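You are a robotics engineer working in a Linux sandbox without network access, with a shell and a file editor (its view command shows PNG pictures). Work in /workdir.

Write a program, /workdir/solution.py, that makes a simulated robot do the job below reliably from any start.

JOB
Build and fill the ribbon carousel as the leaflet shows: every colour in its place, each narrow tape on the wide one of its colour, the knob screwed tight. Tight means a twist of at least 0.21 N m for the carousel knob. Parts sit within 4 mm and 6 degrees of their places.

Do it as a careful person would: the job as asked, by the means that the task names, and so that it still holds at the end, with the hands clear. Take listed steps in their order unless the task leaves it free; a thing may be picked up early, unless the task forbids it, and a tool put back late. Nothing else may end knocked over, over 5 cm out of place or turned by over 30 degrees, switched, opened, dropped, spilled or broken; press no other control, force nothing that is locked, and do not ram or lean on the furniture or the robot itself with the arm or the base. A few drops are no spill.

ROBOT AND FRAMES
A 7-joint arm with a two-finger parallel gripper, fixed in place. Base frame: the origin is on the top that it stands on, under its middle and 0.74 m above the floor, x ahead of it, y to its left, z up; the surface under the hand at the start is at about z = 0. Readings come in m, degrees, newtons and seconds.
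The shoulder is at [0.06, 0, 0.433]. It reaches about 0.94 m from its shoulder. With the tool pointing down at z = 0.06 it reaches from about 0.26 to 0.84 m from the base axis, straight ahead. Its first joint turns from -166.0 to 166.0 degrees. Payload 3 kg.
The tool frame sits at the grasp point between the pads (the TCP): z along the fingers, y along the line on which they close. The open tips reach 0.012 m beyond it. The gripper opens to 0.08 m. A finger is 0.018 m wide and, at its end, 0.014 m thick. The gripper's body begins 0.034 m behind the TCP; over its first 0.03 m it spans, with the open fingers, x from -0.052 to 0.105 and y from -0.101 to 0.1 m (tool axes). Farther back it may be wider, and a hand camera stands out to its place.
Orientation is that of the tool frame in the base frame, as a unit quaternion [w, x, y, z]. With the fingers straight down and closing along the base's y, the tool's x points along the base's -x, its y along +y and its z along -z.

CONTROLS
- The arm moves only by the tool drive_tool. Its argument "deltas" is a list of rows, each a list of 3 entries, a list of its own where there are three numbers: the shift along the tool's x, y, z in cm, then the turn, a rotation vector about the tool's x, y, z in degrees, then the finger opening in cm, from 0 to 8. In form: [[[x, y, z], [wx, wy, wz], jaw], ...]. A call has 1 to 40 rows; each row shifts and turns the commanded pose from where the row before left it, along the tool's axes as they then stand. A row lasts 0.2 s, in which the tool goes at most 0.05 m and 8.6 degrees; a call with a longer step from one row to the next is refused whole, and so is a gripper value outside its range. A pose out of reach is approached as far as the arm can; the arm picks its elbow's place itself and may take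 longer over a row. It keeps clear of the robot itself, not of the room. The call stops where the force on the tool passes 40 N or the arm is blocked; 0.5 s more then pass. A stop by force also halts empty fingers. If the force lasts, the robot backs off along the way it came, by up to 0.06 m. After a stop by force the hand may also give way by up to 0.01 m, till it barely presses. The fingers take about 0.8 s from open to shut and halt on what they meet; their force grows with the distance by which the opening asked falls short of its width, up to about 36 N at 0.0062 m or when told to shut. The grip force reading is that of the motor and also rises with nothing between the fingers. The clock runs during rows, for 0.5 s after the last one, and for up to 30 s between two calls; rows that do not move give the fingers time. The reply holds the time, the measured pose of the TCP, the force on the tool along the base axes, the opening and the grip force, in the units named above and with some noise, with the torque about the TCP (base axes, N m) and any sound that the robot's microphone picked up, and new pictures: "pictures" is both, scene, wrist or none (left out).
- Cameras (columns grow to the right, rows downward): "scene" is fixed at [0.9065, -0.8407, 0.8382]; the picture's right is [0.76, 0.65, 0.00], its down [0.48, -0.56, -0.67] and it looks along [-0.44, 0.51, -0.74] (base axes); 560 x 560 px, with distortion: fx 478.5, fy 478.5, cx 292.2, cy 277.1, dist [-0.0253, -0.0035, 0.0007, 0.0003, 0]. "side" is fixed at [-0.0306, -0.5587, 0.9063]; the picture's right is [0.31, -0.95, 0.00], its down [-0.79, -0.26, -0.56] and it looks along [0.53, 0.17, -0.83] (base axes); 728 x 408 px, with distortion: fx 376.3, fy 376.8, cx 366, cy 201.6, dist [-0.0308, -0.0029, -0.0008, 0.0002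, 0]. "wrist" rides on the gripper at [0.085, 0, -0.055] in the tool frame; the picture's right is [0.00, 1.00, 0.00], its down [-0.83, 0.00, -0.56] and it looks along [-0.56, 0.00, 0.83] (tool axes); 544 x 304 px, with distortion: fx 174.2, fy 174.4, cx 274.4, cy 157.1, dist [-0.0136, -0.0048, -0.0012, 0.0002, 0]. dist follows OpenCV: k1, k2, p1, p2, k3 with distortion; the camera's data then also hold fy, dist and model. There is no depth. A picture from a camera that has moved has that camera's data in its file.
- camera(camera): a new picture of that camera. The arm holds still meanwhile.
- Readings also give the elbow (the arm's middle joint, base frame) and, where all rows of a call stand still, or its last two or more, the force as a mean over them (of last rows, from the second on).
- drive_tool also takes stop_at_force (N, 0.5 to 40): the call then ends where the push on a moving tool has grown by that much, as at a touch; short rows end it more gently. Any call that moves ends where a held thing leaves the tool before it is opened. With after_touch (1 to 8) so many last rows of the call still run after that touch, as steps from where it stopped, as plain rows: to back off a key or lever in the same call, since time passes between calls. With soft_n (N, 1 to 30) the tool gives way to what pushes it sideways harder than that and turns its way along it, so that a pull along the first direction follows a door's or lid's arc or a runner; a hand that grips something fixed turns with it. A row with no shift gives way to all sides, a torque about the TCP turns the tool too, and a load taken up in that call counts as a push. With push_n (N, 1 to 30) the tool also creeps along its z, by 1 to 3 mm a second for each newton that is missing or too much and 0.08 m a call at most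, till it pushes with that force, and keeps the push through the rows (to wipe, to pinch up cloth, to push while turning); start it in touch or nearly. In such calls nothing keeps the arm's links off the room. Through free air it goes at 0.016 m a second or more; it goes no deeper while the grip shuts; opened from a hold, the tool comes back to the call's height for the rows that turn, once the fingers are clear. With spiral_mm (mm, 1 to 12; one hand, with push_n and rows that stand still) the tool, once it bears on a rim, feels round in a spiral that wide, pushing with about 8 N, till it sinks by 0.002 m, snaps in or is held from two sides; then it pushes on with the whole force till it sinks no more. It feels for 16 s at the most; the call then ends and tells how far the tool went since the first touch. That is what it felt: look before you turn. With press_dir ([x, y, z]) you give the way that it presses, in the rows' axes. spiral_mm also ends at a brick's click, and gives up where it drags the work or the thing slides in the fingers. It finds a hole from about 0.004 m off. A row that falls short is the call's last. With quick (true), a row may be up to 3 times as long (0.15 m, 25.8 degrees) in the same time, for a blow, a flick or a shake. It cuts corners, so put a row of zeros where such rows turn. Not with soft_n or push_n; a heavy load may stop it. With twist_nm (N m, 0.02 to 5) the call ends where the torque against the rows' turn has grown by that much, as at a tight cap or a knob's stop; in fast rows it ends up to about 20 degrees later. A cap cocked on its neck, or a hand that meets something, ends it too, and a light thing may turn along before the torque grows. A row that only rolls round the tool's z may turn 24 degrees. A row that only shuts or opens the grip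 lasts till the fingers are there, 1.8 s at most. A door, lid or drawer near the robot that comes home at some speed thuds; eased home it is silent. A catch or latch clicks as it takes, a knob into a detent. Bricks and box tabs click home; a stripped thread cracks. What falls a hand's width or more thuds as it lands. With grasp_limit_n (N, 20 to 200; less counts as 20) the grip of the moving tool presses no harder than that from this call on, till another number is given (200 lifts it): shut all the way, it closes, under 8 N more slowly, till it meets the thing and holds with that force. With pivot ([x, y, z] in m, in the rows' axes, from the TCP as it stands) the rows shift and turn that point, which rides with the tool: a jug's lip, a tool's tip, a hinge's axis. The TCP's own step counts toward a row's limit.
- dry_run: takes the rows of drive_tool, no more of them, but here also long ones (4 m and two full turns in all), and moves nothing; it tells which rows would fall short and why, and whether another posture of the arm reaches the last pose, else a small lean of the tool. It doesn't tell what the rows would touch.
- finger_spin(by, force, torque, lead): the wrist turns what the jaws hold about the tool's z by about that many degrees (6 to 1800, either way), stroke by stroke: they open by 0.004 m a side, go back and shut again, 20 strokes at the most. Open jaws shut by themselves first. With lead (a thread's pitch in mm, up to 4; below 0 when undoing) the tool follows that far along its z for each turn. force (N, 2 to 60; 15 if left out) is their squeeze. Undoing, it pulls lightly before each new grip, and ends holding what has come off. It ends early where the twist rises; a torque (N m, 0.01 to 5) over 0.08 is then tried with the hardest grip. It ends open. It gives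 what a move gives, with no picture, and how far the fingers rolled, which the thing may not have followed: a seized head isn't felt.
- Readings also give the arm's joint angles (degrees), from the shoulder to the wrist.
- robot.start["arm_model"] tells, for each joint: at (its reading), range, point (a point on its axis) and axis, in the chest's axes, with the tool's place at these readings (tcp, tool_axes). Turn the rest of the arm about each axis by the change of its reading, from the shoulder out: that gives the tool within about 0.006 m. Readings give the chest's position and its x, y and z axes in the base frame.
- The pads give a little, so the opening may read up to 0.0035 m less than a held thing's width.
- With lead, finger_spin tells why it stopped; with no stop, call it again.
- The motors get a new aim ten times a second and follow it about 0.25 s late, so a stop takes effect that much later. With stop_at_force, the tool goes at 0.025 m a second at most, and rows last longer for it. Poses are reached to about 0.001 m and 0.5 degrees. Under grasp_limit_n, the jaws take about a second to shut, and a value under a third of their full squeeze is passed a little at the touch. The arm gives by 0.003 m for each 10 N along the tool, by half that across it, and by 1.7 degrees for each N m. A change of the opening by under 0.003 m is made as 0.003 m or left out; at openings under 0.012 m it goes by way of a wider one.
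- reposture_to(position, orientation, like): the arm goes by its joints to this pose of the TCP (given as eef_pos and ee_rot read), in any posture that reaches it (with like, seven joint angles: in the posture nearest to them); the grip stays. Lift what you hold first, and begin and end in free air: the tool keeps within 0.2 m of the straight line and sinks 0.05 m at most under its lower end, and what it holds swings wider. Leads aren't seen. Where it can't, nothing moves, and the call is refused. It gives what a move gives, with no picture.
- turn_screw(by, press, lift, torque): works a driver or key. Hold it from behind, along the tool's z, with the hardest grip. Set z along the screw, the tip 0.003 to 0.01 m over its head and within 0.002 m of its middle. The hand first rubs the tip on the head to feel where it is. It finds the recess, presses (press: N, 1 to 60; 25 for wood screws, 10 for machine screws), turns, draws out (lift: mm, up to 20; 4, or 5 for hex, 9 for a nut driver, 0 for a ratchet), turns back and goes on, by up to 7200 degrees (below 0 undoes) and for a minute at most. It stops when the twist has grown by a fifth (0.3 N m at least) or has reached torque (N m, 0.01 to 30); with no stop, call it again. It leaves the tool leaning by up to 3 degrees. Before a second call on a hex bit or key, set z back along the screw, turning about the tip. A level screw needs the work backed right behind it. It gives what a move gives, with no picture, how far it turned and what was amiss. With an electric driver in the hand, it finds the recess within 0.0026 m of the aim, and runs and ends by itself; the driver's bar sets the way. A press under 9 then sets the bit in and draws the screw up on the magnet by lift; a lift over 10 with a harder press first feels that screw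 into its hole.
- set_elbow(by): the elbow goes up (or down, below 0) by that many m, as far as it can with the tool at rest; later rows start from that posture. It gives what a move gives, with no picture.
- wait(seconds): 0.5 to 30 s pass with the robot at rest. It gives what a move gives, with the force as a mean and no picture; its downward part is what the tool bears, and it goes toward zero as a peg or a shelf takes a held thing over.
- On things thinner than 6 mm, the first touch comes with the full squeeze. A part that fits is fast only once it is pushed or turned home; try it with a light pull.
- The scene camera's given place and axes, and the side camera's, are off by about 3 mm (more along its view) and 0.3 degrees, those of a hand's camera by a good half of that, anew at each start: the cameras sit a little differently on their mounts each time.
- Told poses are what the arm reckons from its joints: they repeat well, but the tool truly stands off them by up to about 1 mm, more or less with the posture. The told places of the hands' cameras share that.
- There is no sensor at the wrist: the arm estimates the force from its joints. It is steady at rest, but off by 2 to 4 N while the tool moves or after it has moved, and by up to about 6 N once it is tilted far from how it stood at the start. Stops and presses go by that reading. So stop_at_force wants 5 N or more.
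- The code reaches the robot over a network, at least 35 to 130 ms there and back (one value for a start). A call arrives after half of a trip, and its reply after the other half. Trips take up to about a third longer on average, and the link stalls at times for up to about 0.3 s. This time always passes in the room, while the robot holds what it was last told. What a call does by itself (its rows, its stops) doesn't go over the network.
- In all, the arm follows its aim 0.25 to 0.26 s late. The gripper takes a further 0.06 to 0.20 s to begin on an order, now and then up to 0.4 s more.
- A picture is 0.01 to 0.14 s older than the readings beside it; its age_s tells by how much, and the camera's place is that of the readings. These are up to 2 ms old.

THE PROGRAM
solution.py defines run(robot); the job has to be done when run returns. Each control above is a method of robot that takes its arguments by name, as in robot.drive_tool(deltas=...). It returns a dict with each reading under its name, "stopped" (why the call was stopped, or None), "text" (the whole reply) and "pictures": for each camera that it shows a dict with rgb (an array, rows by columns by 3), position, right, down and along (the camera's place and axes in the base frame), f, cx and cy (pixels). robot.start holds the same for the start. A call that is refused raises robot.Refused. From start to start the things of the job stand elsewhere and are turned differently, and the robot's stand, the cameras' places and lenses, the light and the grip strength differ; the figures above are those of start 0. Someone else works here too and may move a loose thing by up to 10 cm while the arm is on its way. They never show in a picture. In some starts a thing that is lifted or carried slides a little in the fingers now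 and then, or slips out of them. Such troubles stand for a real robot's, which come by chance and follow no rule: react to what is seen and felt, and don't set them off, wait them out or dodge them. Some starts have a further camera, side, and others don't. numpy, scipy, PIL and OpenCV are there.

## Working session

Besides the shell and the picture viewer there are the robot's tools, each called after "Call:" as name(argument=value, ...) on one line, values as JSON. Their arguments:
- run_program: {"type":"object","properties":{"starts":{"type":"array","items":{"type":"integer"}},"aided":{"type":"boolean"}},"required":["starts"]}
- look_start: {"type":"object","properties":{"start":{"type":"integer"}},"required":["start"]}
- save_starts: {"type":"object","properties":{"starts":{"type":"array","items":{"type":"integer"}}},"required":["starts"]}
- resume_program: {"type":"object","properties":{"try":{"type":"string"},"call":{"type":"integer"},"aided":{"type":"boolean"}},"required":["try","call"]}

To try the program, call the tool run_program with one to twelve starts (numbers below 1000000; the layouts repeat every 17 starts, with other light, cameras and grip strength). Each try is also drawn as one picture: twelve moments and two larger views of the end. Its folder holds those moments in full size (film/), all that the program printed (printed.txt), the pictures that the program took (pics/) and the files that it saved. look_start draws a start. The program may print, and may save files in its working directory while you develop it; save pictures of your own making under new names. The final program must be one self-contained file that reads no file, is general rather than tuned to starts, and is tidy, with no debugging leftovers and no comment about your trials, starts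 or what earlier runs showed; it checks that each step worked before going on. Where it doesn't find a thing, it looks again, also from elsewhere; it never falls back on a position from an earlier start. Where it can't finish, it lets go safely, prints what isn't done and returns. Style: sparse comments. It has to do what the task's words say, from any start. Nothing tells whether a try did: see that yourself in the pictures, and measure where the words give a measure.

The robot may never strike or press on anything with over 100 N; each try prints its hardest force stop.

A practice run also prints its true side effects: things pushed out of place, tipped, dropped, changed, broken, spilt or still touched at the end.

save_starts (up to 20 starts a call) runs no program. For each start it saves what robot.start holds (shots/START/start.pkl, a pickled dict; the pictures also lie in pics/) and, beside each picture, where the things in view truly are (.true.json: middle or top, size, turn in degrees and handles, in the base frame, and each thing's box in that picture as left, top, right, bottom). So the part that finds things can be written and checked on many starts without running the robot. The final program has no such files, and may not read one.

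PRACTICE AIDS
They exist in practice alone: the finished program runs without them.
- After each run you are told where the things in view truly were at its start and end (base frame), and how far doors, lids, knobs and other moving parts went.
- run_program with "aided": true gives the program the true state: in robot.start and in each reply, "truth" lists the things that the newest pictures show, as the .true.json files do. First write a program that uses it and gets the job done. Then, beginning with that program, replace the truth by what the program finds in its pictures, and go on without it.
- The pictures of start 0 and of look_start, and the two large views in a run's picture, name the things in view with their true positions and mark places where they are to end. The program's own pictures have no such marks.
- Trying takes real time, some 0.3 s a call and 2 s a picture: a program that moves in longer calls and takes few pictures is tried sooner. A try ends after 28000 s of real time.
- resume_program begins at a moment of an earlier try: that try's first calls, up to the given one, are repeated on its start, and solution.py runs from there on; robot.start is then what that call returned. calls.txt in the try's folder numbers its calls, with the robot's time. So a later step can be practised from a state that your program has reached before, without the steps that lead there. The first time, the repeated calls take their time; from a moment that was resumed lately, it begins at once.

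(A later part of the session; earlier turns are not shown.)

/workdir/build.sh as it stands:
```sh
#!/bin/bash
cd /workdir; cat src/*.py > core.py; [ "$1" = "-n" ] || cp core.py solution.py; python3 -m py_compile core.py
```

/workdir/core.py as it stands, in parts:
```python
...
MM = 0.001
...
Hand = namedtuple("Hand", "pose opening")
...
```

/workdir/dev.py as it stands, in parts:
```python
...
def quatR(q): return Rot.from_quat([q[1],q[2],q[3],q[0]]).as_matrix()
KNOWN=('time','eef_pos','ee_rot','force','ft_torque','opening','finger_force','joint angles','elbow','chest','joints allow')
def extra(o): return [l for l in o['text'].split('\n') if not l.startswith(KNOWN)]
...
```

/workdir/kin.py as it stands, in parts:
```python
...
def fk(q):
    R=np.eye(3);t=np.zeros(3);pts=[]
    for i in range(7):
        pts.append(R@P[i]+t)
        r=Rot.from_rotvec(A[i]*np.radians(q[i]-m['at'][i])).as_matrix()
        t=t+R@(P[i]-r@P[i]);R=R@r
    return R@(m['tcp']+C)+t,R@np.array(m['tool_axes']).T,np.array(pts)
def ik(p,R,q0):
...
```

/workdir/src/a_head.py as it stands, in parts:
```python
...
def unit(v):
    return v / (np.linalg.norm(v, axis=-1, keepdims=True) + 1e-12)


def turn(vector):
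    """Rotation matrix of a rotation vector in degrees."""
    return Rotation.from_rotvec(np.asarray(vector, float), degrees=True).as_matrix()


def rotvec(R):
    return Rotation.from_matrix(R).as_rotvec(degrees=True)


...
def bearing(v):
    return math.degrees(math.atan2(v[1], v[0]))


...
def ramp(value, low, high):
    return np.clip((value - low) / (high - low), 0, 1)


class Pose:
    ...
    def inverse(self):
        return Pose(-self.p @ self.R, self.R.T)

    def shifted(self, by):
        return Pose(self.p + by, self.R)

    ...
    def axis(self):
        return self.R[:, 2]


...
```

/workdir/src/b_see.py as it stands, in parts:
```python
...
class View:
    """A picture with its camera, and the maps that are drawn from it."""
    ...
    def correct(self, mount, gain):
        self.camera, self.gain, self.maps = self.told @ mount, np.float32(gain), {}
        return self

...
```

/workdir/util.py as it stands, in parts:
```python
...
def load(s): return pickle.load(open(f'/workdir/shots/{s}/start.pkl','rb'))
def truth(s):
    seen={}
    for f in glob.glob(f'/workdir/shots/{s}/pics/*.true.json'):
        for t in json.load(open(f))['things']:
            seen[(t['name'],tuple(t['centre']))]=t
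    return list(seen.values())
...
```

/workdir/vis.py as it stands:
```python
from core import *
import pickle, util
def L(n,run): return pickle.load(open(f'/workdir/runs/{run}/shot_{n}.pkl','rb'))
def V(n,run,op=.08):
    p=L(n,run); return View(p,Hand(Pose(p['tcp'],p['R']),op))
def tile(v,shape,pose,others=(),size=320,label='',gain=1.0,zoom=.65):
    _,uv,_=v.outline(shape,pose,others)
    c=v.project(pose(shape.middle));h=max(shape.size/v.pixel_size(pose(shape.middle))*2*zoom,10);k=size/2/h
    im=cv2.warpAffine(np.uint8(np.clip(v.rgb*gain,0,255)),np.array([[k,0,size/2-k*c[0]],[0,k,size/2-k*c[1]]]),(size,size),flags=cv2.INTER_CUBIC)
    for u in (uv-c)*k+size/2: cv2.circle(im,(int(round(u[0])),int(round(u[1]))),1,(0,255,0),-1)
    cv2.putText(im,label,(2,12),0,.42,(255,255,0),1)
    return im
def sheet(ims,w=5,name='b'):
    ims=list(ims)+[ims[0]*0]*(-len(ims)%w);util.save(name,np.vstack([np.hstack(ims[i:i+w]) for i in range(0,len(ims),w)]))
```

View /workdir/view/a.png

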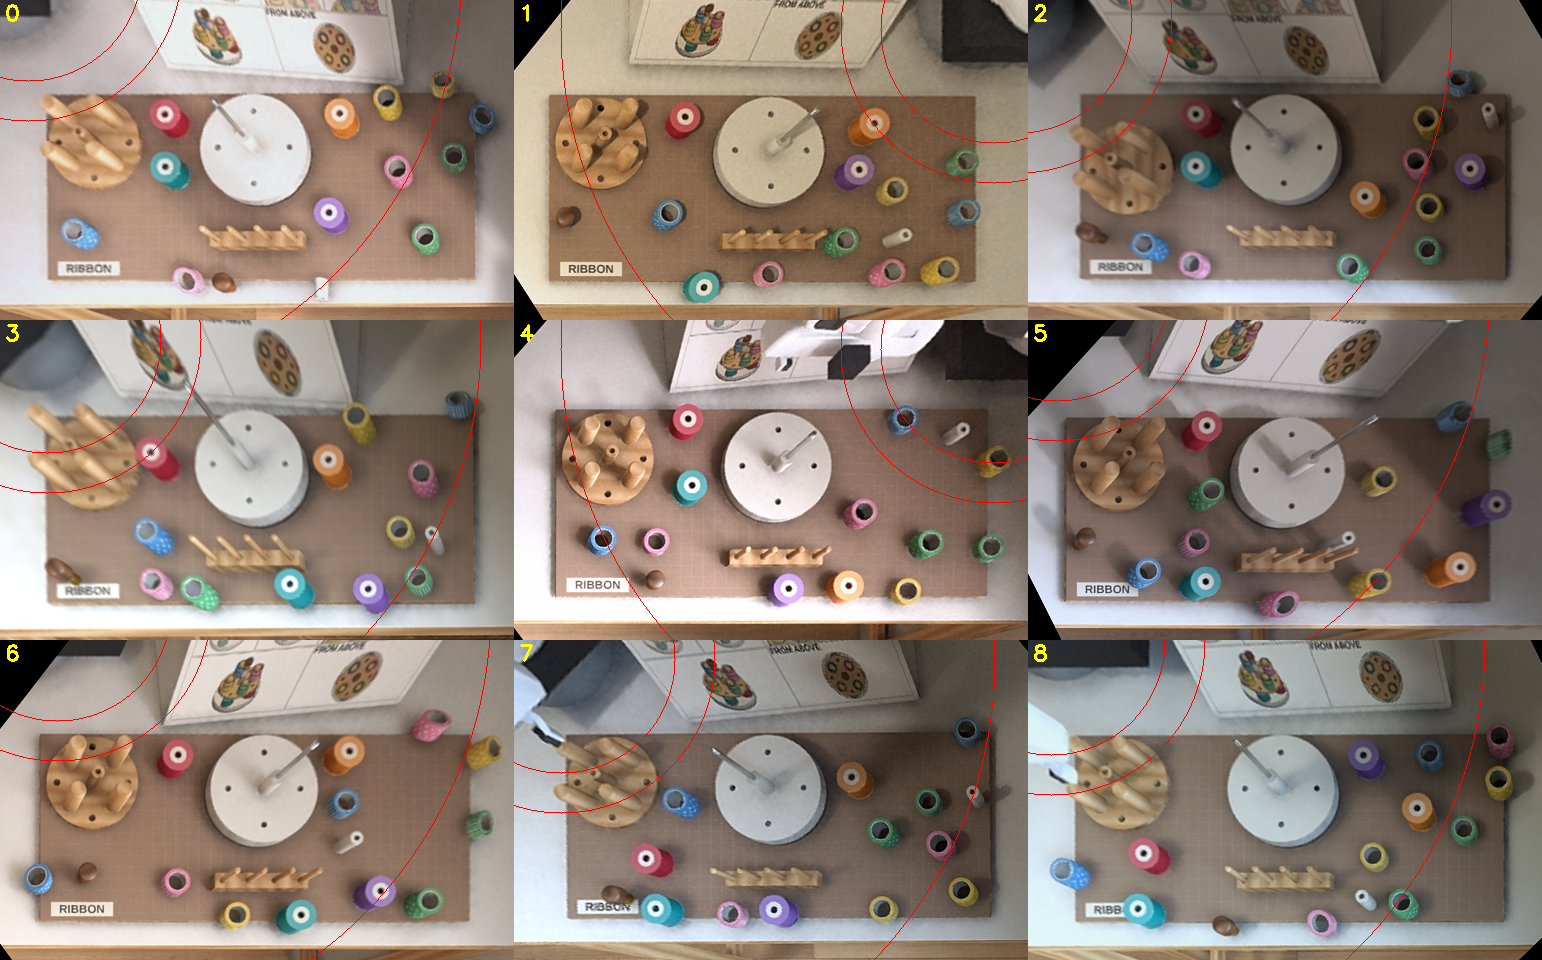

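View /workdir/view/b.png

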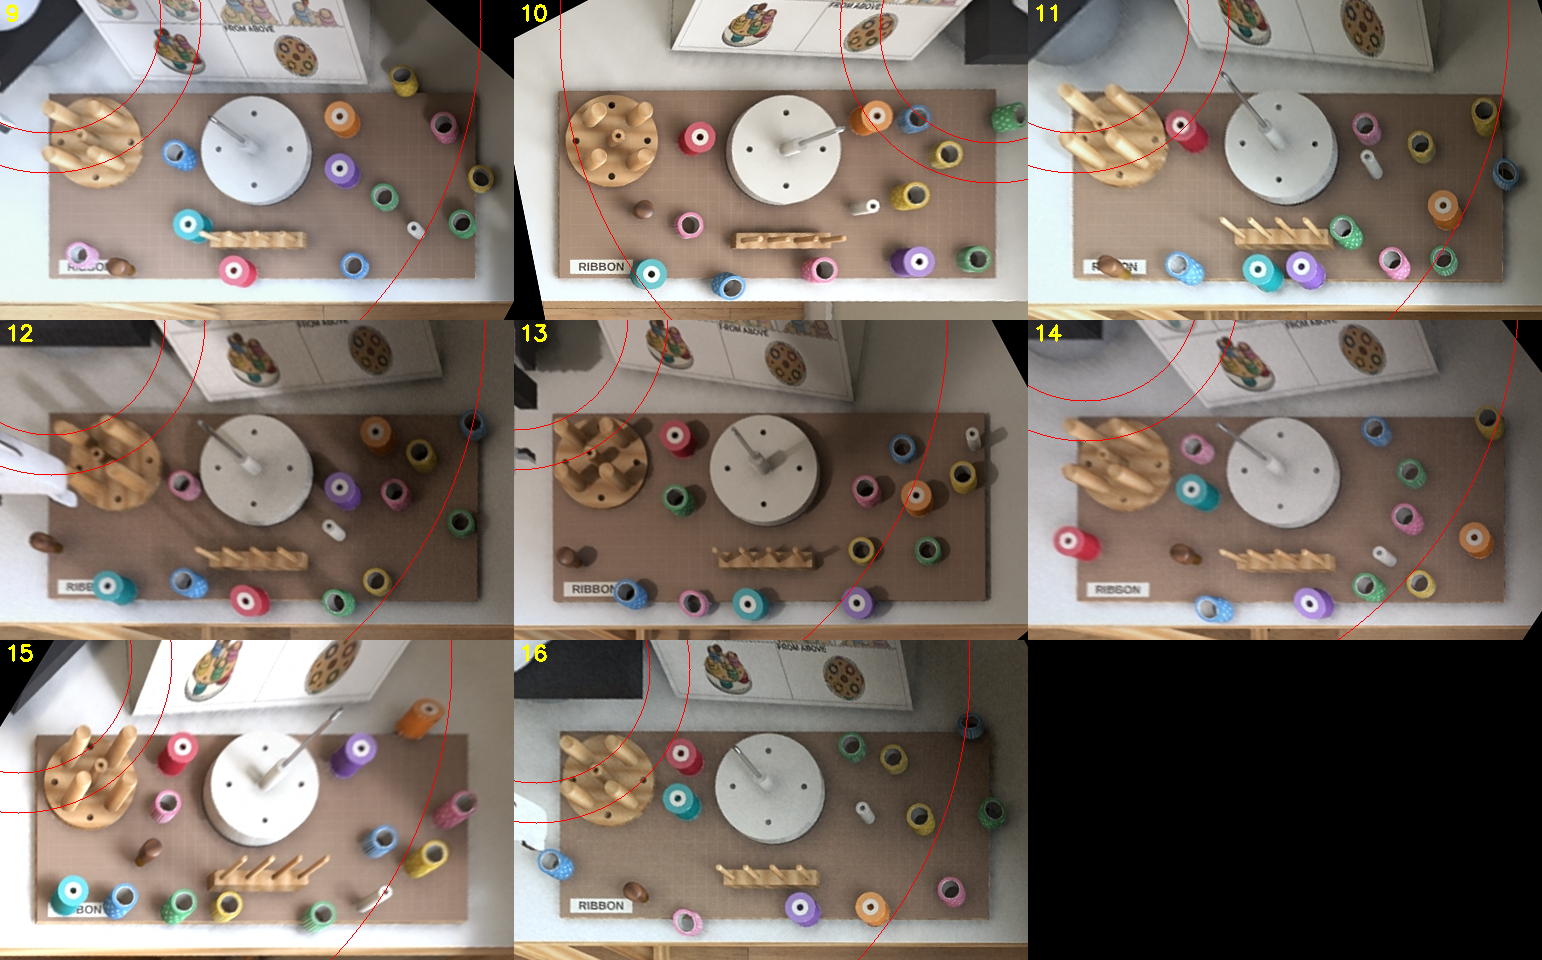

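```bash
cd /workdir && python3 -c "
from vis import *
for s in range(17):
    d=util.load(s);w,x,y,z=d['ee_rot'];T=Pose(d['eef_pos'],Rotation.from_quat([x,y,z,w]).as_matrix())
    p=d['pictures']['wrist'];v=View(p);c=T.inverse()@v.told
    print(s,c.p.round(4),c.axis.round(3),round(p['f'],1),p['rgb'].shape,d['pictures']['scene']['rgb'].shape,np.array(d['arm_model']['point'][0]),d['chest position'],d['arm_model']['range'][6])
print(p['right'],p['position'],d['ee_rot'])
"; python3 kin.py | head -13; grep -n "repo" runs/00[3-6]*/printed.txt | cut -c1-220 | head -20
```

```text
0 [ 0.0846 -0.0002 -0.0552] [-0.562 -0.001  0.827] 174.2 (304, 544, 3) (560, 560, 3) [0.06 0.   0.  ] [0.0, -0.0001, 0.433] [-209.0, 119.0]
1 [ 0.0853  0.0002 -0.0555] [-0.562 -0.     0.827] 174.2 (304, 544, 3) (560, 560, 3) [0.06 0.   0.  ] [-0.0, -0.0001, 0.4332] [-209.0, 119.0]
2 [ 0.0852 -0.0005 -0.0554] [-0.563  0.     0.826] 174.2 (304, 544, 3) (560, 560, 3) [0.06 0.   0.  ] [-0.0002, -0.0002, 0.4329] [-209.0, 119.0]
3 [ 0.0854  0.0001 -0.0555] [-0.561 -0.     0.828] 174.2 (304, 544, 3) (560, 560, 3) [0.06 0.   0.  ] [-0.0001, -0.0, 0.4331] [-209.0, 119.0]
4 [ 0.0852  0.0005 -0.0552] [-0.564 -0.     0.826] 174.2 (304, 544, 3) (560, 560, 3) [0.06 0.   0.  ] [-0.0001, 0.0001, 0.4328] [-209.0, 119.0]
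5 [ 0.0849  0.0005 -0.0558] [-0.562  0.001  0.827] 174.2 (304, 544, 3) (560, 560, 3) [0.06 0.   0.  ] [-0.0001, 0.0001, 0.433] [-209.0, 119.0]
6 [ 0.0847  0.0003 -0.0553] [-0.563  0.001  0.826] 174.2 (304, 544, 3) (560, 560, 3) [0.06 0.   0.  ] [0.0001, -0.0, 0.433] [-209.0, 119.0]
7 [ 0.085   0.0005 -0.0559] [-0.563  0.001  0.827] 174.2 (304, 544, 3) (560, 560, 3) [0.06 0.   0.  ] [0.0001, 0.0, 0.4328] [-209.0, 119.0]
8 [ 0.0851  0.     -0.0552] [-0.562  0.     0.827] 174.2 (304, 544, 3) (560, 560, 3) [0.06 0.   0.  ] [-0.0001, 0.0001, 0.433] [-209.0, 119.0]
9 [ 0.0849  0.0003 -0.0552] [-0.562  0.001  0.827] 174.2 (304, 544, 3) (560, 560, 3) [0.06 0.   0.  ] [-0.0001, -0.0001, 0.433] [-209.0, 119.0]
10 [ 0.0846 -0.0003 -0.0553] [-0.564 -0.     0.826] 174.2 (304, 544, 3) (560, 560, 3) [0.06 0.   0.  ] [-0.0001, 0.0, 0.4331] [-209.0, 119.0]
11 [ 0.0854 -0.0001 -0.055 ] [-0.562 -0.003  0.827] 174.2 (304, 544, 3) (560, 560, 3) [0.06 0.   0.  ] [0.0001, -0.0001, 0.433] [-209.0, 119.0]
12 [ 0.0855  0.0003 -0.0552] [-0.564 -0.     0.826] 174.2 (304, 544, 3) (560, 560, 3) [0.06 0.   0.  ] [-0.0, -0.0001, 0.433] [-209.0, 119.0]
13 [ 0.0854 -0.0007 -0.0557] [-0.565  0.001  0.825] 174.2 (304, 544, 3) (560, 560, 3) [0.06 0.   0.  ] [-0.0, 0.0001, 0.433] [-209.0, 119.0]
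14 [ 0.0854  0.     -0.0554] [-0.562 -0.001  0.827] 174.2 (304, 544, 3) (560, 560, 3) [0.06 0.   0.  ] [0.0001, 0.0002, 0.4328] [-209.0, 119.0]
15 [ 0.0845  0.0002 -0.0553] [-0.563 -0.001  0.827] 174.2 (304, 544, 3) (560, 560, 3) [0.06 0.   0.  ] [0.0001, -0.0001, 0.433] [-209.0, 119.0]
16 [ 0.0848  0.0001 -0.0554] [-0.564  0.001  0.826] 174.2 (304, 544, 3) (560, 560, 3) [0.06 0.   0.  ] [0.0001, 0.0, 0.4326] [-209.0, 119.0]
[-1.1e-03  1.0e+00  6.0e-04] [0.4331 0.2128 0.4059] [0.0, 0.0, 1.0, 0.0]
0.844 0.022  | t0 e55 q4=27 q6=56 | t10 e32 q4=27 q6=47 | t20 e13 q4=27 q6=37 | t25 e6 q4=27 q6=31 | t30 e0 q4=30 q6=24 | t35 e0 q4=39 q6=13 | t40 e0 q4=41 q6=6 | t45 e0 q4=40 q6=-0
0.838 0.028  | t0 e48 q4=27 q6=57 | t10 e25 q4=27 q6=48 | t20 e6 q4=27 q6=38 | t25 e0 q4=35 q6=28 | t30 e0 q4=44 q6=18 | t35 e0 q4=48 q6=10 | t40 e0 q4=49 q6=2 | t45 e0 q4=49 q6=-4
0.836 0.015  | t0 e50 q4=27 q6=56 | t10 e27 q4=27 q6=47 | t20 e8 q4=27 q6=37 | t25 e1 q4=27 q6=31 | t30 e0 q4=40 q6=18 | t35 e0 q4=44 q6=10 | t40 e0 q4=46 q6=3 | t45 e0 q4=45 q6=-3
0.82 0.02  | t0 e35 q4=27 q6=58 | t10 e12 q4=27 q6=49 | t20 e0 q4=44 q6=30 | t25 e0 q4=51 q6=20 | t30 e0 q4=55 q6=12 | t35 e0 q4=57 q6=4 | t40 e0 q4=58 q6=-3 | t45 e0 q4=57 q6=-9
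0.8 0.02  | t0 e19 q4=27 q6=59 | t10 e0 q4=41 q6=43 | t20 e0 q4=58 q6=23 | t25 e0 q4=62 q6=14 | t30 e0 q4=65 q6=6 | t35 e0 q4=67 q6=-1 | t40 e0 q4=67 q6=-8 | t45 e0 q4=67 q6=-14
0.78 0.02  | t0 e2 q4=27 q6=61 | t10 e0 q4=57 q6=35 | t20 e0 q4=68 q6=18 | t25 e0 q4=71 q6=10 | t30 e0 q4=73 q6=2 | t35 e0 q4=74 q6=-5 | t40 e0 q4=75 q6=-12 | t45 e0 q4=74 q6=-18
0.76 0.02  | t0 e0 q4=52 q6=50 | t10 e0 q4=67 q6=30 | t20 e0 q4=76 q6=14 | t25 e0 q4=78 q6=6 | t30 e0 q4=80 q6=-2 | t35 e0 q4=81 q6=-9 | t40 e0 q4=81 q6=-16 | t45 e0 q4=81 q6=-22
0.838 0.12  | t0 e32 q4=27 q6=66 | t10 e6 q4=27 q6=57 | t20 e0 q4=53 q6=34 | t25 e0 q4=60 q6=24 | t30 e0 q4=64 q6=16 | t35 e0 q4=67 q6=8 | t40 e0 q4=69 q6=0 | t45 e0 q4=70 q6=-7
0.156 0.02  | t0 e35 q4=173 q6=-33 | t-5 e14 q4=173 q6=-33 | t-10 e0 q4=173 q6=-30 | t-15 e0 q4=171 q6=-20 | t-20 e0 q4=170 q6=-11
0.156 0.12  | t0 e0 q4=165 q6=2 | t-5 e0 q4=170 q6=3 | t-10 e0 q4=158 q6=-10 | t-15 e10 q4=174 q6=43 | t-20 e0 q4=174 q6=57
0.2 0.02  | t0 e15 q4=170 q6=-33 | t-5 e0 q4=170 q6=-30 | t-10 e0 q4=168 q6=-21 | t-15 e0 q4=167 q6=-11 | t-20 e0 q4=165 q6=-3
0.2 0.15  | t0 e0 q4=174 q6=-3 | t-5 e15 q4=174 q6=35 | t-10 e5 q4=174 q6=62 | t-15 e0 q4=173 q6=107 | t-20 e0 q4=169 q6=92
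0.225 0.04  | t0 e0 q4=171 q6=-32 | t-5 e0 q4=170 q6=-22 | t-10 e0 q4=168 q6=-13 | t-15 e0 q4=166 q6=-4 | t-20 e0 q4=164 q6=4
runs/005_start15/printed.txt:14:repo [ 0.484 -0.176  0.2  ] [-0.2  0.   0.1] [-23  11   0 145   0  23 -23] -> [-21  11  -2 145   1  23 -23] 23.3 []
```

```bash
cd /workdir && cut -c1-200 runs/005_start15/printed.txt | head -40; echo; cut -c1-200 runs/004_start15/printed.txt | sed -n 14,26p; echo; cut -c1-200 runs/007_start15/printed.txt | sed -n 48,72p
```

```text
move [0.45 0.15 0.33] err [ 0.7 -0.3  0.4] [-0.1  -0.13  0.06] F [0.1, 1.0, 1.0] q [ 31 -14 -10 150  -4  43   9] None []
move [0.45 0.05 0.2 ] err [-1.4  0.3 -0.5] [0.1  0.13 0.06] F [-0.3, 0.0, 1.5] q [ 25   4 -17 158   4  19 -10] None []
move [ 0.299 -0.059  0.14 ] err [0.  0.2 0.6] [ 0.04 -0.11  0.13] F [0.5, 2.0, 0.4] q [   7    9    0  170   81    0 -119] None []
move [ 0.299 -0.059  0.085] err [-0.1 -0.1 -0.1] [-0.09  0.21 -0.33] F [-0.9, 2.0, 1.0] q [  14   27   -9  156  122    5 -161] None []
move [ 0.299 -0.059  0.14 ] err [0.  0.3 0.3] [ 0.11 -0.34  0.11] F [-0.3, 1.4, 0.6] q [ -37   18   39  160  116  -12 -116] None []
move [ 0.299 -0.059  0.085] err [ 0.1  0.2 -0.7] [0.23 0.34 0.11] F [0.4, 2.1, 1.1] q [   7   27   -4  155  126    2 -122] None []
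move [ 0.299 -0.059  0.14 ] err [-0.3  0.1  0.9] [-0.16 -0.16 -0.32] F [-1.7, 1.9, -0.2] q [-22  18  16 152 154 -11 -71] None []
move [ 0.299 -0.059  0.085] err [0.3 0.1 0. ] [-0.08 -0.08  0.16] F [-0.3, 0.8, 0.9] q [ -4  28   2 151 144  -2 -57] None []
move [ 0.299 -0.059  0.14 ] err [-0.2 -0.9  0.4] [-0.41 -0.08  0.16] F [-1.0, 2.0, 1.1] q [-24  18  22 154 142 -11 -56] None []
move [ 0.459  -0.0865  0.14  ] err [-0.1 -0.7 -1.1] [ 0.24  0.27 -0.18] F [-2.1, -0.4, 2.2] q [ -40   39   37  122  136  -33 -106] None []
move [ 0.484 -0.176  0.14 ] err [-0.8  1.2 -2.2] [ 0.04 -0.51 -0.03] F [-1.5, 0.7, 0.5] q [ -32   40   14  108  164  -33 -143] None []
move [ 0.484 -0.176  0.14 ] err [-1.  1. -2.] [  0.47  -0.48 -78.83] F [-0.2, 2.0, 1.8] q [ -32   40   14  108  164  -33 -154] None ['out of reach, approached as far as the arm can: row 2 (row 2: join
move [ 0.484 -0.176  0.2  ] err [ -2.4   1.3 -52.2] [-0.53 -0.56 -0.  ] F [-0.5, 1.8, 1.2] q [ -32   39   14  109  164  -33 -154] None ['out of reach, approached as far as the arm can: row 1 (row 1: j
repo [ 0.484 -0.176  0.2  ] [-0.2  0.   0.1] [-23  11   0 145   0  23 -23] -> [-21  11  -2 145   1  23 -23] 23.3 []
move [0.612 0.007 0.14 ] err [0.7 0.4 0.2] [-0.06  0.15 -0.28] F [0.4, 0.3, 0.8] q [  7  31  -5 125   6  24  42] None []
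move [0.612 0.007 0.09 ] err [-0.1  0.4 -0.5] [ 0.11 -0.04  0.08] F [-1.2, 0.0, 2.1] q [  6  38  -4 123   8  19  40] None []
move [0.612 0.007 0.14 ] err [-1.  -0.6  0.7] [-0.08 -0.41  0.18] F [-0.9, 1.0, 1.4] q [-15  31  14 125 -18  25 -32] None []
move [0.612 0.007 0.09 ] err [ 0.3  0.4 -0.3] [-0.04  0.11  0.03] F [0.4, 1.5, 0.4] q [-13  39  11 122 -20  21 -30] None []
move [0.612 0.007 0.14 ] err [0.1 0.4 0.6] [-0.15 -0.06 -0.03] F [-0.8, 2.1, 0.7] q [ -33   36   31  123  -38   30 -108] None []
move [0.612 0.007 0.09 ] err [ 0.1 -0.6 -0.8] [ 0.45  0.19 -0.13] F [-1.0, 1.6, 0.9] q [ -30   43   26  120  -42   26 -106] None []
move [0.612 0.007 0.14 ] err [0.1 1.1 0.2] [-0.04 -0.11 -0.  ] F [-0.5, 0.9, 0.6] q [ -34   36   32  123  -38   30 -109] None []
move [0.7956 0.1367 0.14  ] err [-0.1 -0.8 -0.5] [0.03 0.36 0.23] F [1.3, 1.4, 0.5] q [ -10   64   30   70  -33   56 -110] None []
move [0.7956 0.1367 0.09  ] err [-0.2  0.2  0. ] [-0.09 -0.21 -0.28] F [0.7, 1.8, 2.2] q [  -8   69   28   67  -34   52 -109] None []
move [0.7956 0.1367 0.045 ] err [ 0.6 -0.2 -0.1] [-0.11  0.04  0.23] F [-1.2, 1.2, 2.2] q [  -6   75   27   61  -34   51 -111] None []
move [0.7956 0.1367 0.14  ] err [-0.5  0.6 -1.1] [ 0.11  0.04 -0.23] F [-0.5, 0.3, 0.3] q [ -1  60  16  71 -18  52 -26] None []
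move [0.7956 0.1367 0.09  ] err [ 0.4 -0.5  1.2] [0.   0.   0.03] F [0.6, 0.1, 1.7] q [  0  66  15  67 -18  49 -26] None []
move [0.7956 0.1367 0.045 ] err [-0.8 -0.3 -0.3] [0.11 0.04 0.03] F [-0.3, 0.5, 0.9] q [  1  72  14  62 -19  48 -27] None []
move [0.7956 0.1367 0.14  ] err [0.  0.6 0.3] [-0.19 -0.17 -0.03] F [-0.3, 3.2, 1.6] q [11 58 -1 72  0 50 56] None []
move [0.7956 0.1367 0.09  ] err [ 0.9  0.3 -0.3] [-0.21  0.09  0.23] F [-0.9, 1.4, 2.1] q [11 65 -1 67  0 48 55] None []
move [0.7956 0.1367 0.045 ] err [-1.1  0.1 -0.4] [ 0.21 -0.09  0.23] F [-0.3, 1.8, 0.3] q [11 71  0 63  1 46 55] None []
move [0.7956 0.1367 0.14  ] err [ 0.5 -0.5  0.7] [-0.04 -0.11 -0.  ] F [0.7, 1.5, 0.7] q [10 58  1 72 -1 50 56] None []
move [0.7  0.1  0.14] err [0.1 0.6 0. ] [-0.23  0.11 -0.11] F [-0.7, 2.0, 1.2] q [  1  42   9 103 -10  36  16] None []
move [0.7006 0.1006 0.14  ] err [-0.6  0.2 -0.1] [ 0.46  0.11 -0.23] F [-0.6, 1.1, 1.2] q [  0  42   9 103 -10  36  15] None []
move [0.7005 0.1008 0.1399] err [ 0.6 -0.3 -0.2] [-0.23  0.11 -0.23] F [-0.1, 1.0, 0.2] q [  1  42   9 103 -10  36  16] None []
move [0.7016 0.1005 0.1397] err [-0.5  0.1  0. ] [-0.11  0.11  0.23] F [-0.1, 1.2, 0.6] q [  1  42   9 103 -10  36  15] None []
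move [0.7016 0.1006 0.1397] err [0.3 0.1 0.6] [ 0.34 -0.46  0.34] F [-0.9, 2.4, 0.0] q [  0  42   9 103 -10  35  15] None []
move [0.7024 0.1007 0.1403] err [ 0.4  0.2 -0.8] [-0.23  0.23 -0.23] F [-2.0, 2.8, 0.9] q [  1  43   9 102 -10  36  16] None []
move [0.7033 0.1009 0.1395] err [-0.3  0.   0.4] [-0.11  0.23 -0.23] F [-1.9, 2.8, 0.9] q [  1  43   9 102 -10  36  16] None []
move [0.71 0.1  0.14] err [ 0.1 -0.4 -0.2] [-0.23 -0.23  0.34] F [-1.1, 1.6, 1.0] q [  1  43   8 101 -10  36  15] None []
move [0.71 0.1  0.14] err [ 0.   0.6 -0.2] [ 0.46  0.23 -0.23] F [-1.5, 1.8, 0.6] q [  0  44   9 100 -10  37  15] None []

move [0.5645 0.0865 0.13  ] err [-0.7  0.1 -0.5] [ 0.26  0.02 -0.13] F [-0.3, 0.7, 0.9] op 0.08 0.1 None t 27.4
move [0.515 0.136 0.2  ] err [-0.8  0.1  0.4] [-0.18 -0.42 -0.18] F [0.4, 0.9, 0.7] op 0.08 0.1 None t 28.6
move [0.515 0.136 0.2  ] err [ 1.3 -0.1  0.2] [0.23 0.34 0.03] F [0.4, 1.7, 0.4] op 0.08 0.1 None t 31.3
move [ 0.299 -0.059  0.14 ] err [ 0.7 -0.9  0.5] [-0.26  0.02  0.03] F [-1.9, 2.5, 0.2] op 0.08 0.0 None t 33.5
move [ 0.299 -0.059  0.085] err [0.7 0.3 0. ] [-0.21 -0.09  0.18] F [-0.8, 1.2, 1.7] op 0.08 0.0 None t 34.6
move [ 0.299 -0.059  0.14 ] err [-0.6 -0.2 -0.2] [ 0.23  0.23 -0.11] F [0.6, 1.3, 0.7] op 0.08 0.0 None t 36.4
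move [ 0.299 -0.059  0.085] err [0.5 0.6 0.8] [ 0.11 -0.11  0.23] F [-1.4, 1.4, 0.9] op 0.08 0.1 None t 37.6
move [ 0.299 -0.059  0.14 ] err [-0.7 -0.6 -0.9] [-0.16 -0.   -0.16] F [-0.6, 1.8, 1.4] op 0.08 0.0 None t 40.5
move [ 0.299 -0.059  0.085] err [ 0.1 -0.6  0.7] [ 0.16  0.   -0.  ] F [-1.2, 1.4, 0.1] op 0.08 0.1 None t 41.4
move [ 0.299 -0.059  0.14 ] err [0.2 0.8 0.1] [-0.32 -0.    0.08] F [0.3, 1.1, 1.1] op 0.08 0.1 None t 42.4
move [ 0.459  -0.0865  0.14  ] err [ 0.5  0.4 -0.1] [ 0.25  0.06 -0.14] F [-2.0, 1.6, -0.3] op 0.08 0.1 None t 43.8
move [ 0.459  -0.0865  0.09  ] err [-0.7 -0.6 -0.5] [ 0.22 -0.26  0.02] F [1.1, 1.6, 1.1] op 0.08 0.1 None t 44.8
move [ 0.459  -0.0865  0.045 ] err [0.1 0.  0.9] [-0.22  0.26  0.02] F [-1.5, 2.6, 1.8] op 0.08 0.0 None t 45.6

grip 0.0512 19.6 [-2.3, 1.6, 0.7] [0.5904, 0.2858, 0.0275] None
move [0.5915 0.2865 0.088 ] err [-1.9 -0.7 -0.3] [-0.04  0.11  0.18] F [-0.1, 2.6, -0.8] q [ 32  43  -4 112   6  25 -21] []
move [0.5915 0.2865 0.21  ] err [-1.7 -1.6 -0.4] [-0.04  0.11  0.18] F [-1.1, 0.9, -0.3] q [ 35  28  -7 116   5  37 -20] []
move [0.4749 0.1765 0.21  ] err [-1.  -1.2  0.1] [-0.27  0.24  0.84] F [0.2, 1.8, 0.8] q [ 48  10 -24 147   9  25  61] []
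move [0.4749 0.1765 0.089 ] err [-0.5 -1.6  0.6] [-0.06  0.15  0.08] F [-0.4, 0.8, 0.9] q [ 38  31  -9 141  29  10  46] []
move [0.4749 0.1765 0.046 ] err [-1.2 -1.1  3.1] [-0.06  0.15  0.08] F [-0.1, 1.3, 2.9] q [ 33  38  -4 138  31   6  44] ['stopped in row 1: the force on the tool changed by as much a']
   seat error 0.1
grip 0.0622 0.0 [0.3, 1.1, 2.1] [0.4737, 0.1754, 0.049] None
move [0.4749 0.1765 0.099 ] err [-0.1 -0.9 -0.1] [0. 0. 0.] F [-0.3, 1.3, 0.1] q [ 39  29 -10 142  28  11  47] []
move [0.4749 0.1765 0.21  ] err [ 0.  -1.4  0.5] [-0.04 -0.11  0.  ] F [-0.5, 2.0, 1.3] q [ 51  10 -27 147  10  25  60] []
move [ 0.3538 -0.0583  0.21  ] err [ 0.6 -1.4 -0.1] [ 0.11 -0.    0.  ] F [-0.6, 1.6, 1.3] q [-78 -52  88 167  78  53 119] []
move [ 0.3538 -0.0583  0.055 ] err [ 1.4 -0.8 -1.2] [ 0.11 -0.    0.11] F [-1.1, 2.6, 2.2] q [-107  -61  128  154  111   48  102] []
grip 0.0289 19.9 [-1.4, 2.5, 2.5] [0.355, -0.0591, 0.0541] None
move [ 0.3538 -0.0583  0.115 ] err [ 1.1 -0.7 -0.2] [ 0.23 -0.11  0.11] F [0.0, 1.4, -1.2] q [-99 -52 116 160 100  46 106] []
move [ 0.3538 -0.0583  0.21  ] err [ 0.4 -1.3 -0.7] [ 0.11 -0.11  0.11] F [-1.0, 0.7, -1.1] q [-78 -52  88 167  78  54 118] []
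deck in hand [ 1.08638393 -0.21329863 -1.32392817] [ 0.15444069 -2.25841612 -0.41893725] 0.4778066364773053
move [0.5187 0.0769 0.21  ] err [-157.5 -132.6   -0.8] [-1.85 -2.03 87.62] F [-0.8, 1.4, -1.5] q [-78 -82  93 165  91  81 119] ['out of reach, approached as far as the arm can: row 1 (row 1']
move [0.5187 0.0769 0.195 ] err [-154.7 -132.6   14.3] [-1.67 -2.56 87.15] F [-0.3, 0.5, -1.9] q [-79 -83  93 165  91  83 119] ['out of reach, approached as far as the arm can: row 1 (row 1']
deck over [-205.43514156 -185.34320664  159.11764604] [-1.73475559 -5.90974982 42.07544036]
move [0.5187 0.0769 0.104 ] err [-146.  -127.7  100.8] [-0.35 -0.11  0.57] F [1.0, 1.4, -2.2] q [-79 -81  94 164  92  80 119] ['out of reach, approached as far as the arm can: row 1 (row 1']
   seat error 97.8
grip 0.0449 0.1 [0.3, 1.3, -0.9] [0.3726, -0.0508, 0.2049] None
move [ 0.3726 -0.0508  0.2649] err [-0.6 -0.5 -0.3] [ 0.22 -0.35  0.57] F [-0.3, 1.4, -0.2] q [-79 -96  82 164  86  98 118] []
[{'name': 'carousel deck', 'centre': [0.322, -0.048, 0.035], 'size': [0.16, 0.16, 0.051], 'yaw': 43.0, 'tilt': 0, 'foot_top_z': [0.009, 0.06]}]
move [ 0.372  -0.0513  0.21  ] err [-0.4  0.6  0.4] [ 0.45 -0.12  0.58] F [-0.3, 0.1, 0.3] q [-79 -82  92 164  91  82 119] []
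```

```bash
cd /workdir
cat > src/d_arm.py <<'E'

# ---------------------------------------------------------------- the arm

DOWN = np.diag([-1.0, 1.0, -1.0])
SKEW = np.array([np.cross(np.eye(3), axis) for axis in np.eye(3)])


def tool_down(place, heading):
    """The tool pointing straight down, its camera toward the heading."""
    return Pose(place, turn(Z * (heading + 180)) @ DOWN)


class Chain:
    """The arm's joints, from the model that the robot gives of itself. Angles are in degrees."""

    def __init__(self, start):
        model = start["arm_model"]
        chest = Pose(start["chest position"], np.array(start["chest axes"]).T)
        u, _, v = np.linalg.svd(np.array(model["tool_axes"]).T)
        self.tool = chest @ Pose(model["tcp"], u @ v)
        self.at = np.array(model["at"], float)
        self.low, self.high = np.array(model["range"], float).T
        self.points, self.axes = chest(model["point"]), unit(np.array(model["axis"]) @ chest.R.T)
        self.skew = np.tensordot(self.axes, SKEW, 1)
        self.shoulder = self.points[0]

    def forward(self, joints):
        """The tool's pose, and a point and the direction of each joint's axis."""
        a = np.radians(joints - self.at)[:, None, None]
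        turns = np.eye(3) + np.sin(a) * self.skew + (1 - np.cos(a)) * (self.skew @ self.skew)
        R, p, points, axes = np.eye(3), np.zeros(3), [], []
        for point, axis, spin in zip(self.points, self.axes, turns):
            points.append(R @ point + p)
            axes.append(R @ axis)
            R = R @ spin
            p = points[-1] - R @ point
        return Pose(p, R) @ self.tool, np.array(points), np.array(axes)

    def strain(self, joints):
        """How awkward a posture is: near a limit, stretched out, or with the elbow to one side."""
        room = np.minimum(joints - self.low, self.high - joints)
        return float(np.sum(ramp(room, 20, 0) ** 2) + ramp(joints[3], 55, 30) ** 2
                     + (joints[2] / 60) ** 2 + (joints[4] / 120) ** 2)

    def solve(self, pose, seed=None):
        """Joint angles for a pose of the tool, or None."""
        out = pose.p - 0.2 * pose.axis - self.shoulder
        if np.linalg.norm(out) > 0.9:
            return None
        if seed is None:
            stretch = ramp(np.hypot(*out[:2]), 0.25, 0.8)
            roll = (bearing(out) - bearing(-pose.R[:, 0]) - self.low[6] + 16) % 360 + self.low[6] - 16
            seed = np.array([bearing(out), 10 + 55 * stretch, 0, 155 - 85 * stretch, 0, 15 + 30 * stretch, roll])
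        low, high = self.low + (5, 5, 5, 28, 5, 5, 10), self.high - (5, 5, 5, 2, 5, 5, 10)
        joints = np.clip(seed, low, high)
        for _ in range(25):
            tool, points, axes = self.forward(joints)
            error = np.r_[pose.p - tool.p, 0.2 * np.radians(rotvec(pose.R @ tool.R.T))]
            if np.linalg.norm(error) < 0.2 * MM:
                return joints
            J = np.radians(np.c_[np.cross(axes, tool.p - points), 0.2 * axes].T)
            ease = np.array([1, 1, 0.03, 1, 1, 1, 1])
            for _ in range(2):
                step = ease * (J.T @ np.linalg.solve((J * ease) @ J.T + 1e-9 * np.eye(6), error))
                ease = np.where((joints + step < low) & (joints <= low) | (joints + step > high) & (joints >= high),
                                1e-6, ease)
            joints = np.clip(joints + step * min(1, 25 / np.abs(step).max()), low, high)
        return None


class Arm:
    """Drives the robot and keeps track of the pose that it was last told."""

    def __init__(self, robot):
        self.robot, self.chain = robot, Chain(robot.start)
        self.note(robot.start)
        self.aim, self.jaw = self.pose, self.opening
        self.lens = self.pose.inverse() @ View(robot.start["pictures"]["wrist"]).told
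        self.mount, self.gain = Pose(), np.ones(3)

    def note(self, reply):
        self.pose = Pose(reply["eef_pos"], Rotation.from_quat(np.roll(reply["ee_rot"], -1)).as_matrix())
        self.joints, self.opening = np.array(reply["joint angles"], float), reply["opening"]
        return reply

    def at(self, pose, within=4 * MM):
        return np.linalg.norm(self.pose.p - pose.p) < within and np.linalg.norm(rotvec(self.pose.R @ pose.R.T)) < 3

    def drive(self, rows, **options):
        return self.note(self.robot.drive_tool(deltas=[[[*map(float, shift * 100)], [*map(float, spin)], self.jaw * 100]
                                                       for shift, spin in rows], **options))

    def move(self, *goals, pace=0.03, **options):
        """Straight lines through the goals; true if the last was reached."""
        rows, here = [], self.aim
        for goal in goals:
            shift, spin = goal.p - here.p, rotvec(here.R.T @ goal.R)
            count = 1 + int(max(np.linalg.norm(shift) / pace, np.linalg.norm(spin) / 8))
            rows += [(shift @ here.R @ turn(spin * i / count), spin / count) for i in range(count)]
            start, here = here, goal
        stopped = self.drive(rows, **options)["stopped"]
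        if not stopped and self.at(here):
            self.aim = here.shifted(0.25 * (self.pose.p - here.p))
            return True
        way = unit(here.p - start.p)
        on_line = Pose(start.p + way * (way @ (self.pose.p - start.p)), here.R)
        self.aim = on_line if self.at(on_line, 2.5 * MM) else self.pose
        return False

    def swing_to(self, pose, joints):
        """Goes by the joints to a pose in a given posture; true if it got there."""
        try:
            reply = self.note(self.robot.reposture_to(
                position=pose.p.tolist(), like=joints.tolist(),
                orientation=np.roll(Rotation.from_matrix(pose.R).as_quat(), 1).tolist()))
        except self.robot.Refused as refusal:
            debug("refused", refusal)
            return False
        self.aim = pose if self.at(pose) else self.pose
        return self.at(pose) and not reply["stopped"]

    def grip(self, opening):
        self.jaw = float(np.clip(opening, 0, 0.08))
        self.drive([(np.zeros(3), np.zeros(3))])

    def look(self):
        view = View(self.robot.camera(camera="wrist")["pictures"]["wrist"])
        view.hand = Hand(view.told @ self.lens.inverse(), self.opening)
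        return view.correct(self.mount, self.gain)
E
cat > src/z_debug.py <<'E'


def debug(*a):
    print(*[np.round(x, 4) if isinstance(x, (np.ndarray, float)) else x for x in a])
E
./build.sh -n && cat > t3.py <<'E'
from vis import *
import time
c=Chain(util.load(15))
t=time.time();n=0
for r,z,ts in [(.844,.022,(20,25,30,35,40)),(.8,.02,(0,10,20,30)),(.76,.03,(0,10)),(.5,.03,(0,20,-20,40,-40)),(.5,.3,(0,)),(.3,.03,(0,-10)),(.26,.03,(0,-10,-20)),(.225,.047,(0,-10,-20)),(.225,.12,(0,-10,-20)),(.156,.025,(0,-10,-20,-25)),(.19,.1,(0,-10,-20,-25))]:
  for t_ in ts:
    for h in (0,60):
        p=tool_down([.06+r,0,z],h); p=Pose(p.p,turn(unit(np.cross(X,Z)+0)*t_)@p.R) if h==0 else Pose(p.p,turn(p.R[:,1]*-t_)@p.R)
        q=c.solve(p);n+=1
        print(r,z,t_,h,p.axis.round(2),None if q is None else (q.round().astype(int),round(c.strain(q),2)))
print((time.time()-t)/n)
E
python3 t3.py
```

```text
0.844 0.022 20 0 [ 0.34  0.   -0.94] None
0.844 0.022 20 60 [-0.17 -0.3  -0.94] None
0.844 0.022 25 0 [ 0.42  0.   -0.91] None
0.844 0.022 25 60 [-0.21 -0.37 -0.91] None
0.844 0.022 30 0 [ 0.5   0.   -0.87] None
0.844 0.022 30 60 [-0.25 -0.43 -0.87] None
0.844 0.022 35 0 [ 0.57  0.   -0.82] (array([   0,   93,    0,   39,    0,   13, -180]), 0.88)
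0.844 0.022 35 60 [-0.29 -0.5  -0.82] None
0.844 0.022 40 0 [ 0.64  0.   -0.77] (array([   0,   93,    0,   41,    0,    6, -180]), 0.81)
0.844 0.022 40 60 [-0.32 -0.56 -0.77] None
0.8 0.02 0 0 [ 0.  0. -1.] None
0.8 0.02 0 60 [ 0.  0. -1.] None
0.8 0.02 10 0 [ 0.17  0.   -0.98] (array([   0,   86,    0,   42,    0,   43, -180]), 0.4)
0.8 0.02 10 60 [-0.09 -0.15 -0.98] None
0.8 0.02 20 0 [ 0.34  0.   -0.94] (array([   0,   79,    0,   58,    0,   23, -180]), 0.0)
0.8 0.02 20 60 [-0.17 -0.3  -0.94] None
0.8 0.02 30 0 [ 0.5   0.   -0.87] (array([   0,   78,    0,   65,    0,    6, -180]), 0.0)
0.8 0.02 30 60 [-0.25 -0.43 -0.87] None
0.76 0.03 0 0 [ 0.  0. -1.] (array([   0,   77,    0,   54,    0,   49, -180]), 0.0)
0.76 0.03 0 60 [ 0.  0. -1.] (array([ 13,  80, -24,  52,  31,  53, 109]), 0.5)
0.76 0.03 10 0 [ 0.17  0.   -0.98] (array([   0,   71,    0,   69,    0,   30, -180]), 0.0)
0.76 0.03 10 60 [-0.09 -0.15 -0.98] None
0.5 0.03 0 0 [ 0.  0. -1.] (array([   0,   43,    0,  129,    0,    8, -180]), 0.0)
0.5 0.03 0 60 [ 0.  0. -1.] (array([ 14,  45,  -9, 127,  34,  11,  94]), 0.1)
0.5 0.03 20 0 [ 0.34  0.   -0.94] (array([   0,   48,    0,  136,    0,  -24, -180]), 0.3)
0.5 0.03 20 60 [-0.17 -0.3  -0.94] (array([ 51,  60, -40, 119,  42,  34, 103]), 0.6)
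0.5 0.03 -20 0 [-0.34  0.   -0.94] (array([   0,   46,    0,  115,    0,   39, -180]), 0.0)
0.5 0.03 -20 60 [ 0.17  0.3  -0.94] (array([ -6,  44,   8, 123,  78,  12,  43]), 0.44)
0.5 0.03 40 0 [ 0.64  0.   -0.77] None
0.5 0.03 40 60 [-0.32 -0.56 -0.77] (array([ 69,  85, -57, 107,  48,  61, 107]), 1.32)
0.5 0.03 -40 0 [-0.64  0.   -0.77] (array([   0,   56,    0,   95,    0,   69, -180]), 0.0)
0.5 0.03 -40 60 [ 0.32  0.56 -0.77] (array([-12,  45,   6, 123,  97,  33,  18]), 0.66)
0.5 0.3 0 0 [ 0.  0. -1.] (array([   0,    3,    0,  136,    0,   41, -180]), 0.0)
0.5 0.3 0 60 [ 0.  0. -1.] (array([ 76,  13, -76, 136,  19,  43, 106]), 1.77)
0.3 0.03 0 0 [ 0.  0. -1.] (array([   0,   39,    0,  161,    0,  -20, -180]), 0.22)
0.3 0.03 0 60 [ 0.  0. -1.] (array([ -8,  40,  11, 160,  22, -20, 101]), 0.29)
0.3 0.03 -10 0 [-0.17  0.   -0.98] (array([   0,   36,    0,  157,    0,   -2, -180]), 0.02)
0.3 0.03 -10 60 [ 0.09  0.15 -0.98] (array([-25,  44,  17, 162,   4, -27, 103]), 0.74)
0.26 0.03 0 0 [ 0.  0. -1.] (array([   0,   41,    0,  166,    0,  -27, -180]), 0.79)
0.26 0.03 0 60 [ 0.  0. -1.] (array([ -9,  42,  11, 165,  17, -27, 105]), 0.93)
0.26 0.03 -10 0 [-0.17  0.   -0.98] (array([   0,   36,    0,  162,    0,   -9, -180]), 0.18)
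0.26 0.03 -10 60 [ 0.09  0.15 -0.98] None
0.26 0.03 -20 0 [-0.34  0.   -0.94] (array([   0,   34,    0,  158,    0,    8, -180]), 0.03)
0.26 0.03 -20 60 [ 0.17  0.3  -0.94] (array([-20,  37,  13, 149, 140,  17, -30]), 1.41)
0.225 0.047 0 0 [ 0.  0. -1.] None
0.225 0.047 0 60 [ 0.  0. -1.] None
0.225 0.047 -10 0 [-0.17  0.   -0.98] (array([   0,   33,    0,  169,    0,  -12, -180]), 0.56)
0.225 0.047 -10 60 [ 0.09  0.15 -0.98] None
0.225 0.047 -20 0 [-0.34  0.   -0.94] (array([   0,   30,    0,  164,    0,    5, -180]), 0.27)
0.225 0.047 -20 60 [ 0.17  0.3  -0.94] (array([-15,  32,   9, 157, 139,  21, -27]), 1.39)
0.225 0.12 0 0 [ 0.  0. -1.] None
0.225 0.12 0 60 [ 0.  0. -1.] (array([ 20,  17,   0, 163, 119,   0,  21]), 1.18)
0.225 0.12 -10 0 [-0.17  0.   -0.98] None
0.225 0.12 -10 60 [ 0.09  0.15 -0.98] (array([-22,  17,  26, 160, 142,   2, -20]), 1.68)
0.225 0.12 -20 0 [-0.34  0.   -0.94] (array([   0,   10,    0,  171,    0,   19, -180]), 0.71)
0.225 0.12 -20 60 [ 0.17  0.3  -0.94] (array([ -1,  11,   4, 168, 122,  19,   1]), 1.53)
0.156 0.025 0 0 [ 0.  0. -1.] None
0.156 0.025 0 60 [ 0.  0. -1.] None
0.156 0.025 -10 0 [-0.17  0.   -0.98] None
0.156 0.025 -10 60 [ 0.09  0.15 -0.98] None
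0.156 0.025 -20 0 [-0.34  0.   -0.94] (array([   0,   40,    1,  170,    2,  -10, -181]), 0.67)
0.156 0.025 -20 60 [ 0.17  0.3  -0.94] (array([-35,  41,  14, 160, 152,  24, -59]), 1.9)
0.156 0.025 -25 0 [-0.42  0.   -0.91] (array([   0,   38,    0,  168,    0,   -1, -180]), 0.5)
0.156 0.025 -25 60 [ 0.21  0.37 -0.91] (array([-23,  39,   5, 163, 139,  33, -42]), 1.53)
0.19 0.1 0 0 [ 0.  0. -1.] None
0.19 0.1 0 60 [ 0.  0. -1.] (array([ 17,  22,  -4, 160, 151,   3, -18]), 1.83)
0.19 0.1 -10 0 [-0.17  0.   -0.98] None
0.19 0.1 -10 60 [ 0.09  0.15 -0.98] None
0.19 0.1 -20 0 [-0.34  0.   -0.94] None
0.19 0.1 -20 60 [ 0.17  0.3  -0.94] (array([ -5,  16,   4, 169, 132,  22, -14]), 1.79)
0.19 0.1 -25 0 [-0.42  0.   -0.91] (array([   0,   15,    0,  172,    0,   18, -180]), 0.79)
0.19 0.1 -25 60 [ 0.21  0.37 -0.91] (array([ -9,  16,   3, 171, 127,  28, -14]), 1.81)
0.004606607887479994
```

```bash
cd /workdir && sed -i 's/ease = np.array(\[1, 1, 0.03, 1, 1, 1, 1\])/ease = np.array([1, 1, 0.1, 1, 0.3, 1, 1])/' src/d_arm.py && ./build.sh -n && python3 -c "
from util import *
for t in truth(10): print(t['name'],t['centre'],t['tilt'])
" | sort && cat > solution.py <<'E'
import sys; sys.path.insert(0,'/workdir')
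from core import *
import pickle
def run(robot):
    a=Arm(robot); c=a.chain
    def P(r,az,z,h=0,t=0):
        p=tool_down([.06+r*math.cos(math.radians(az)),r*math.sin(math.radians(az)),z],az+h)
        return Pose(p.p,turn(turn(Z*az)@-Y*t)@p.R)
    def go(p,q=None):
        q=c.solve(p) if q is None else q; q0=a.joints
        try:
            o=a.note(robot.reposture_to(position=p.p.tolist(),like=q.tolist(),orientation=np.roll(Rotation.from_matrix(p.R).as_quat(),1).tolist())); a.aim=p
        except robot.Refused as e: print('refused',e); return
        path=np.array([c.forward(q0+(q-q0)*s)[0].p for s in np.linspace(0,1,21)])
        print('go',o['time'],q.round().astype(int),a.joints.round().astype(int),'maxd',np.abs(q-q0).max().round(),'err',((a.pose.p-p.p)*1000).round(1),'minz',path[:,2].min().round(3),[l for l in o['text'].split('\n')[10:] if not l.startswith('chest')])
    def mv(p):
        ok=a.move(p); print('mv',ok,a.joints.round().astype(int),((a.pose.p-p.p)*1000).round(1))
    go(P(.45,-30,.3,180)); go(P(.45,-60,.2,180)); go(P(.45,-60,.2,0)); go(P(.45,-60,.2,90)); go(P(.452,-60,.2,90)); go(P(.45,-60,.21,90))
    go(P(.7,-60,.2,0,20)); go(P(.8,-65,.13,0,35)); mv(P(.835,-65,.08,0,35)); mv(P(.8,-65,.13,0,35))
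    go(P(.4,-40,.2,0)); go(P(.3,0,.15,0,-20)); go(P(.2,0,.11,0,-25)); mv(P(.175,0,.06,0,-25)); pickle.dump(robot.camera(camera='scene')['pictures']['scene'],open('shot_near.pkl','wb')); mv(P(.2,0,.11,0,-25))
    go(P(.3,-10,.15,0,-10)); go(P(.25,-20,.12,0,-15)); mv(P(.235,-20,.06,0,-15)); mv(P(.25,-20,.12,0,-15)); go(P(.45,-60,.22,180))
E
```

```text
carousel deck [0.253, -0.68, 0.035] 0
narrow washi tape roll [0.218, -0.16, 0.017] 0
narrow washi tape roll [0.28, -0.107, 0.017] 0
narrow washi tape roll [0.401, -0.548, 0.017] 0
ribbon spool [0.218, -0.24, 0.022] 0
ribbon spool [0.253, -0.538, 0.022] 0
ribbon spool [0.465, -0.169, 0.022] 0
ribbon spool [0.486, -0.62, 0.022] 0
spool dowel [0.428, -0.322, 0.038] 0
spool dowel [0.428, -0.367, 0.038] 0
spool dowel [0.428, -0.412, 0.038] 0
spool dowel [0.428, -0.457, 0.038] 0
wide washi tape roll [0.216, 0.0, 0.019] 19
wide washi tape roll [0.352, -0.173, 0.022] 0
wide washi tape roll [0.479, -0.327, 0.022] 0
wide washi tape roll [0.506, -0.48, 0.018] 17
```

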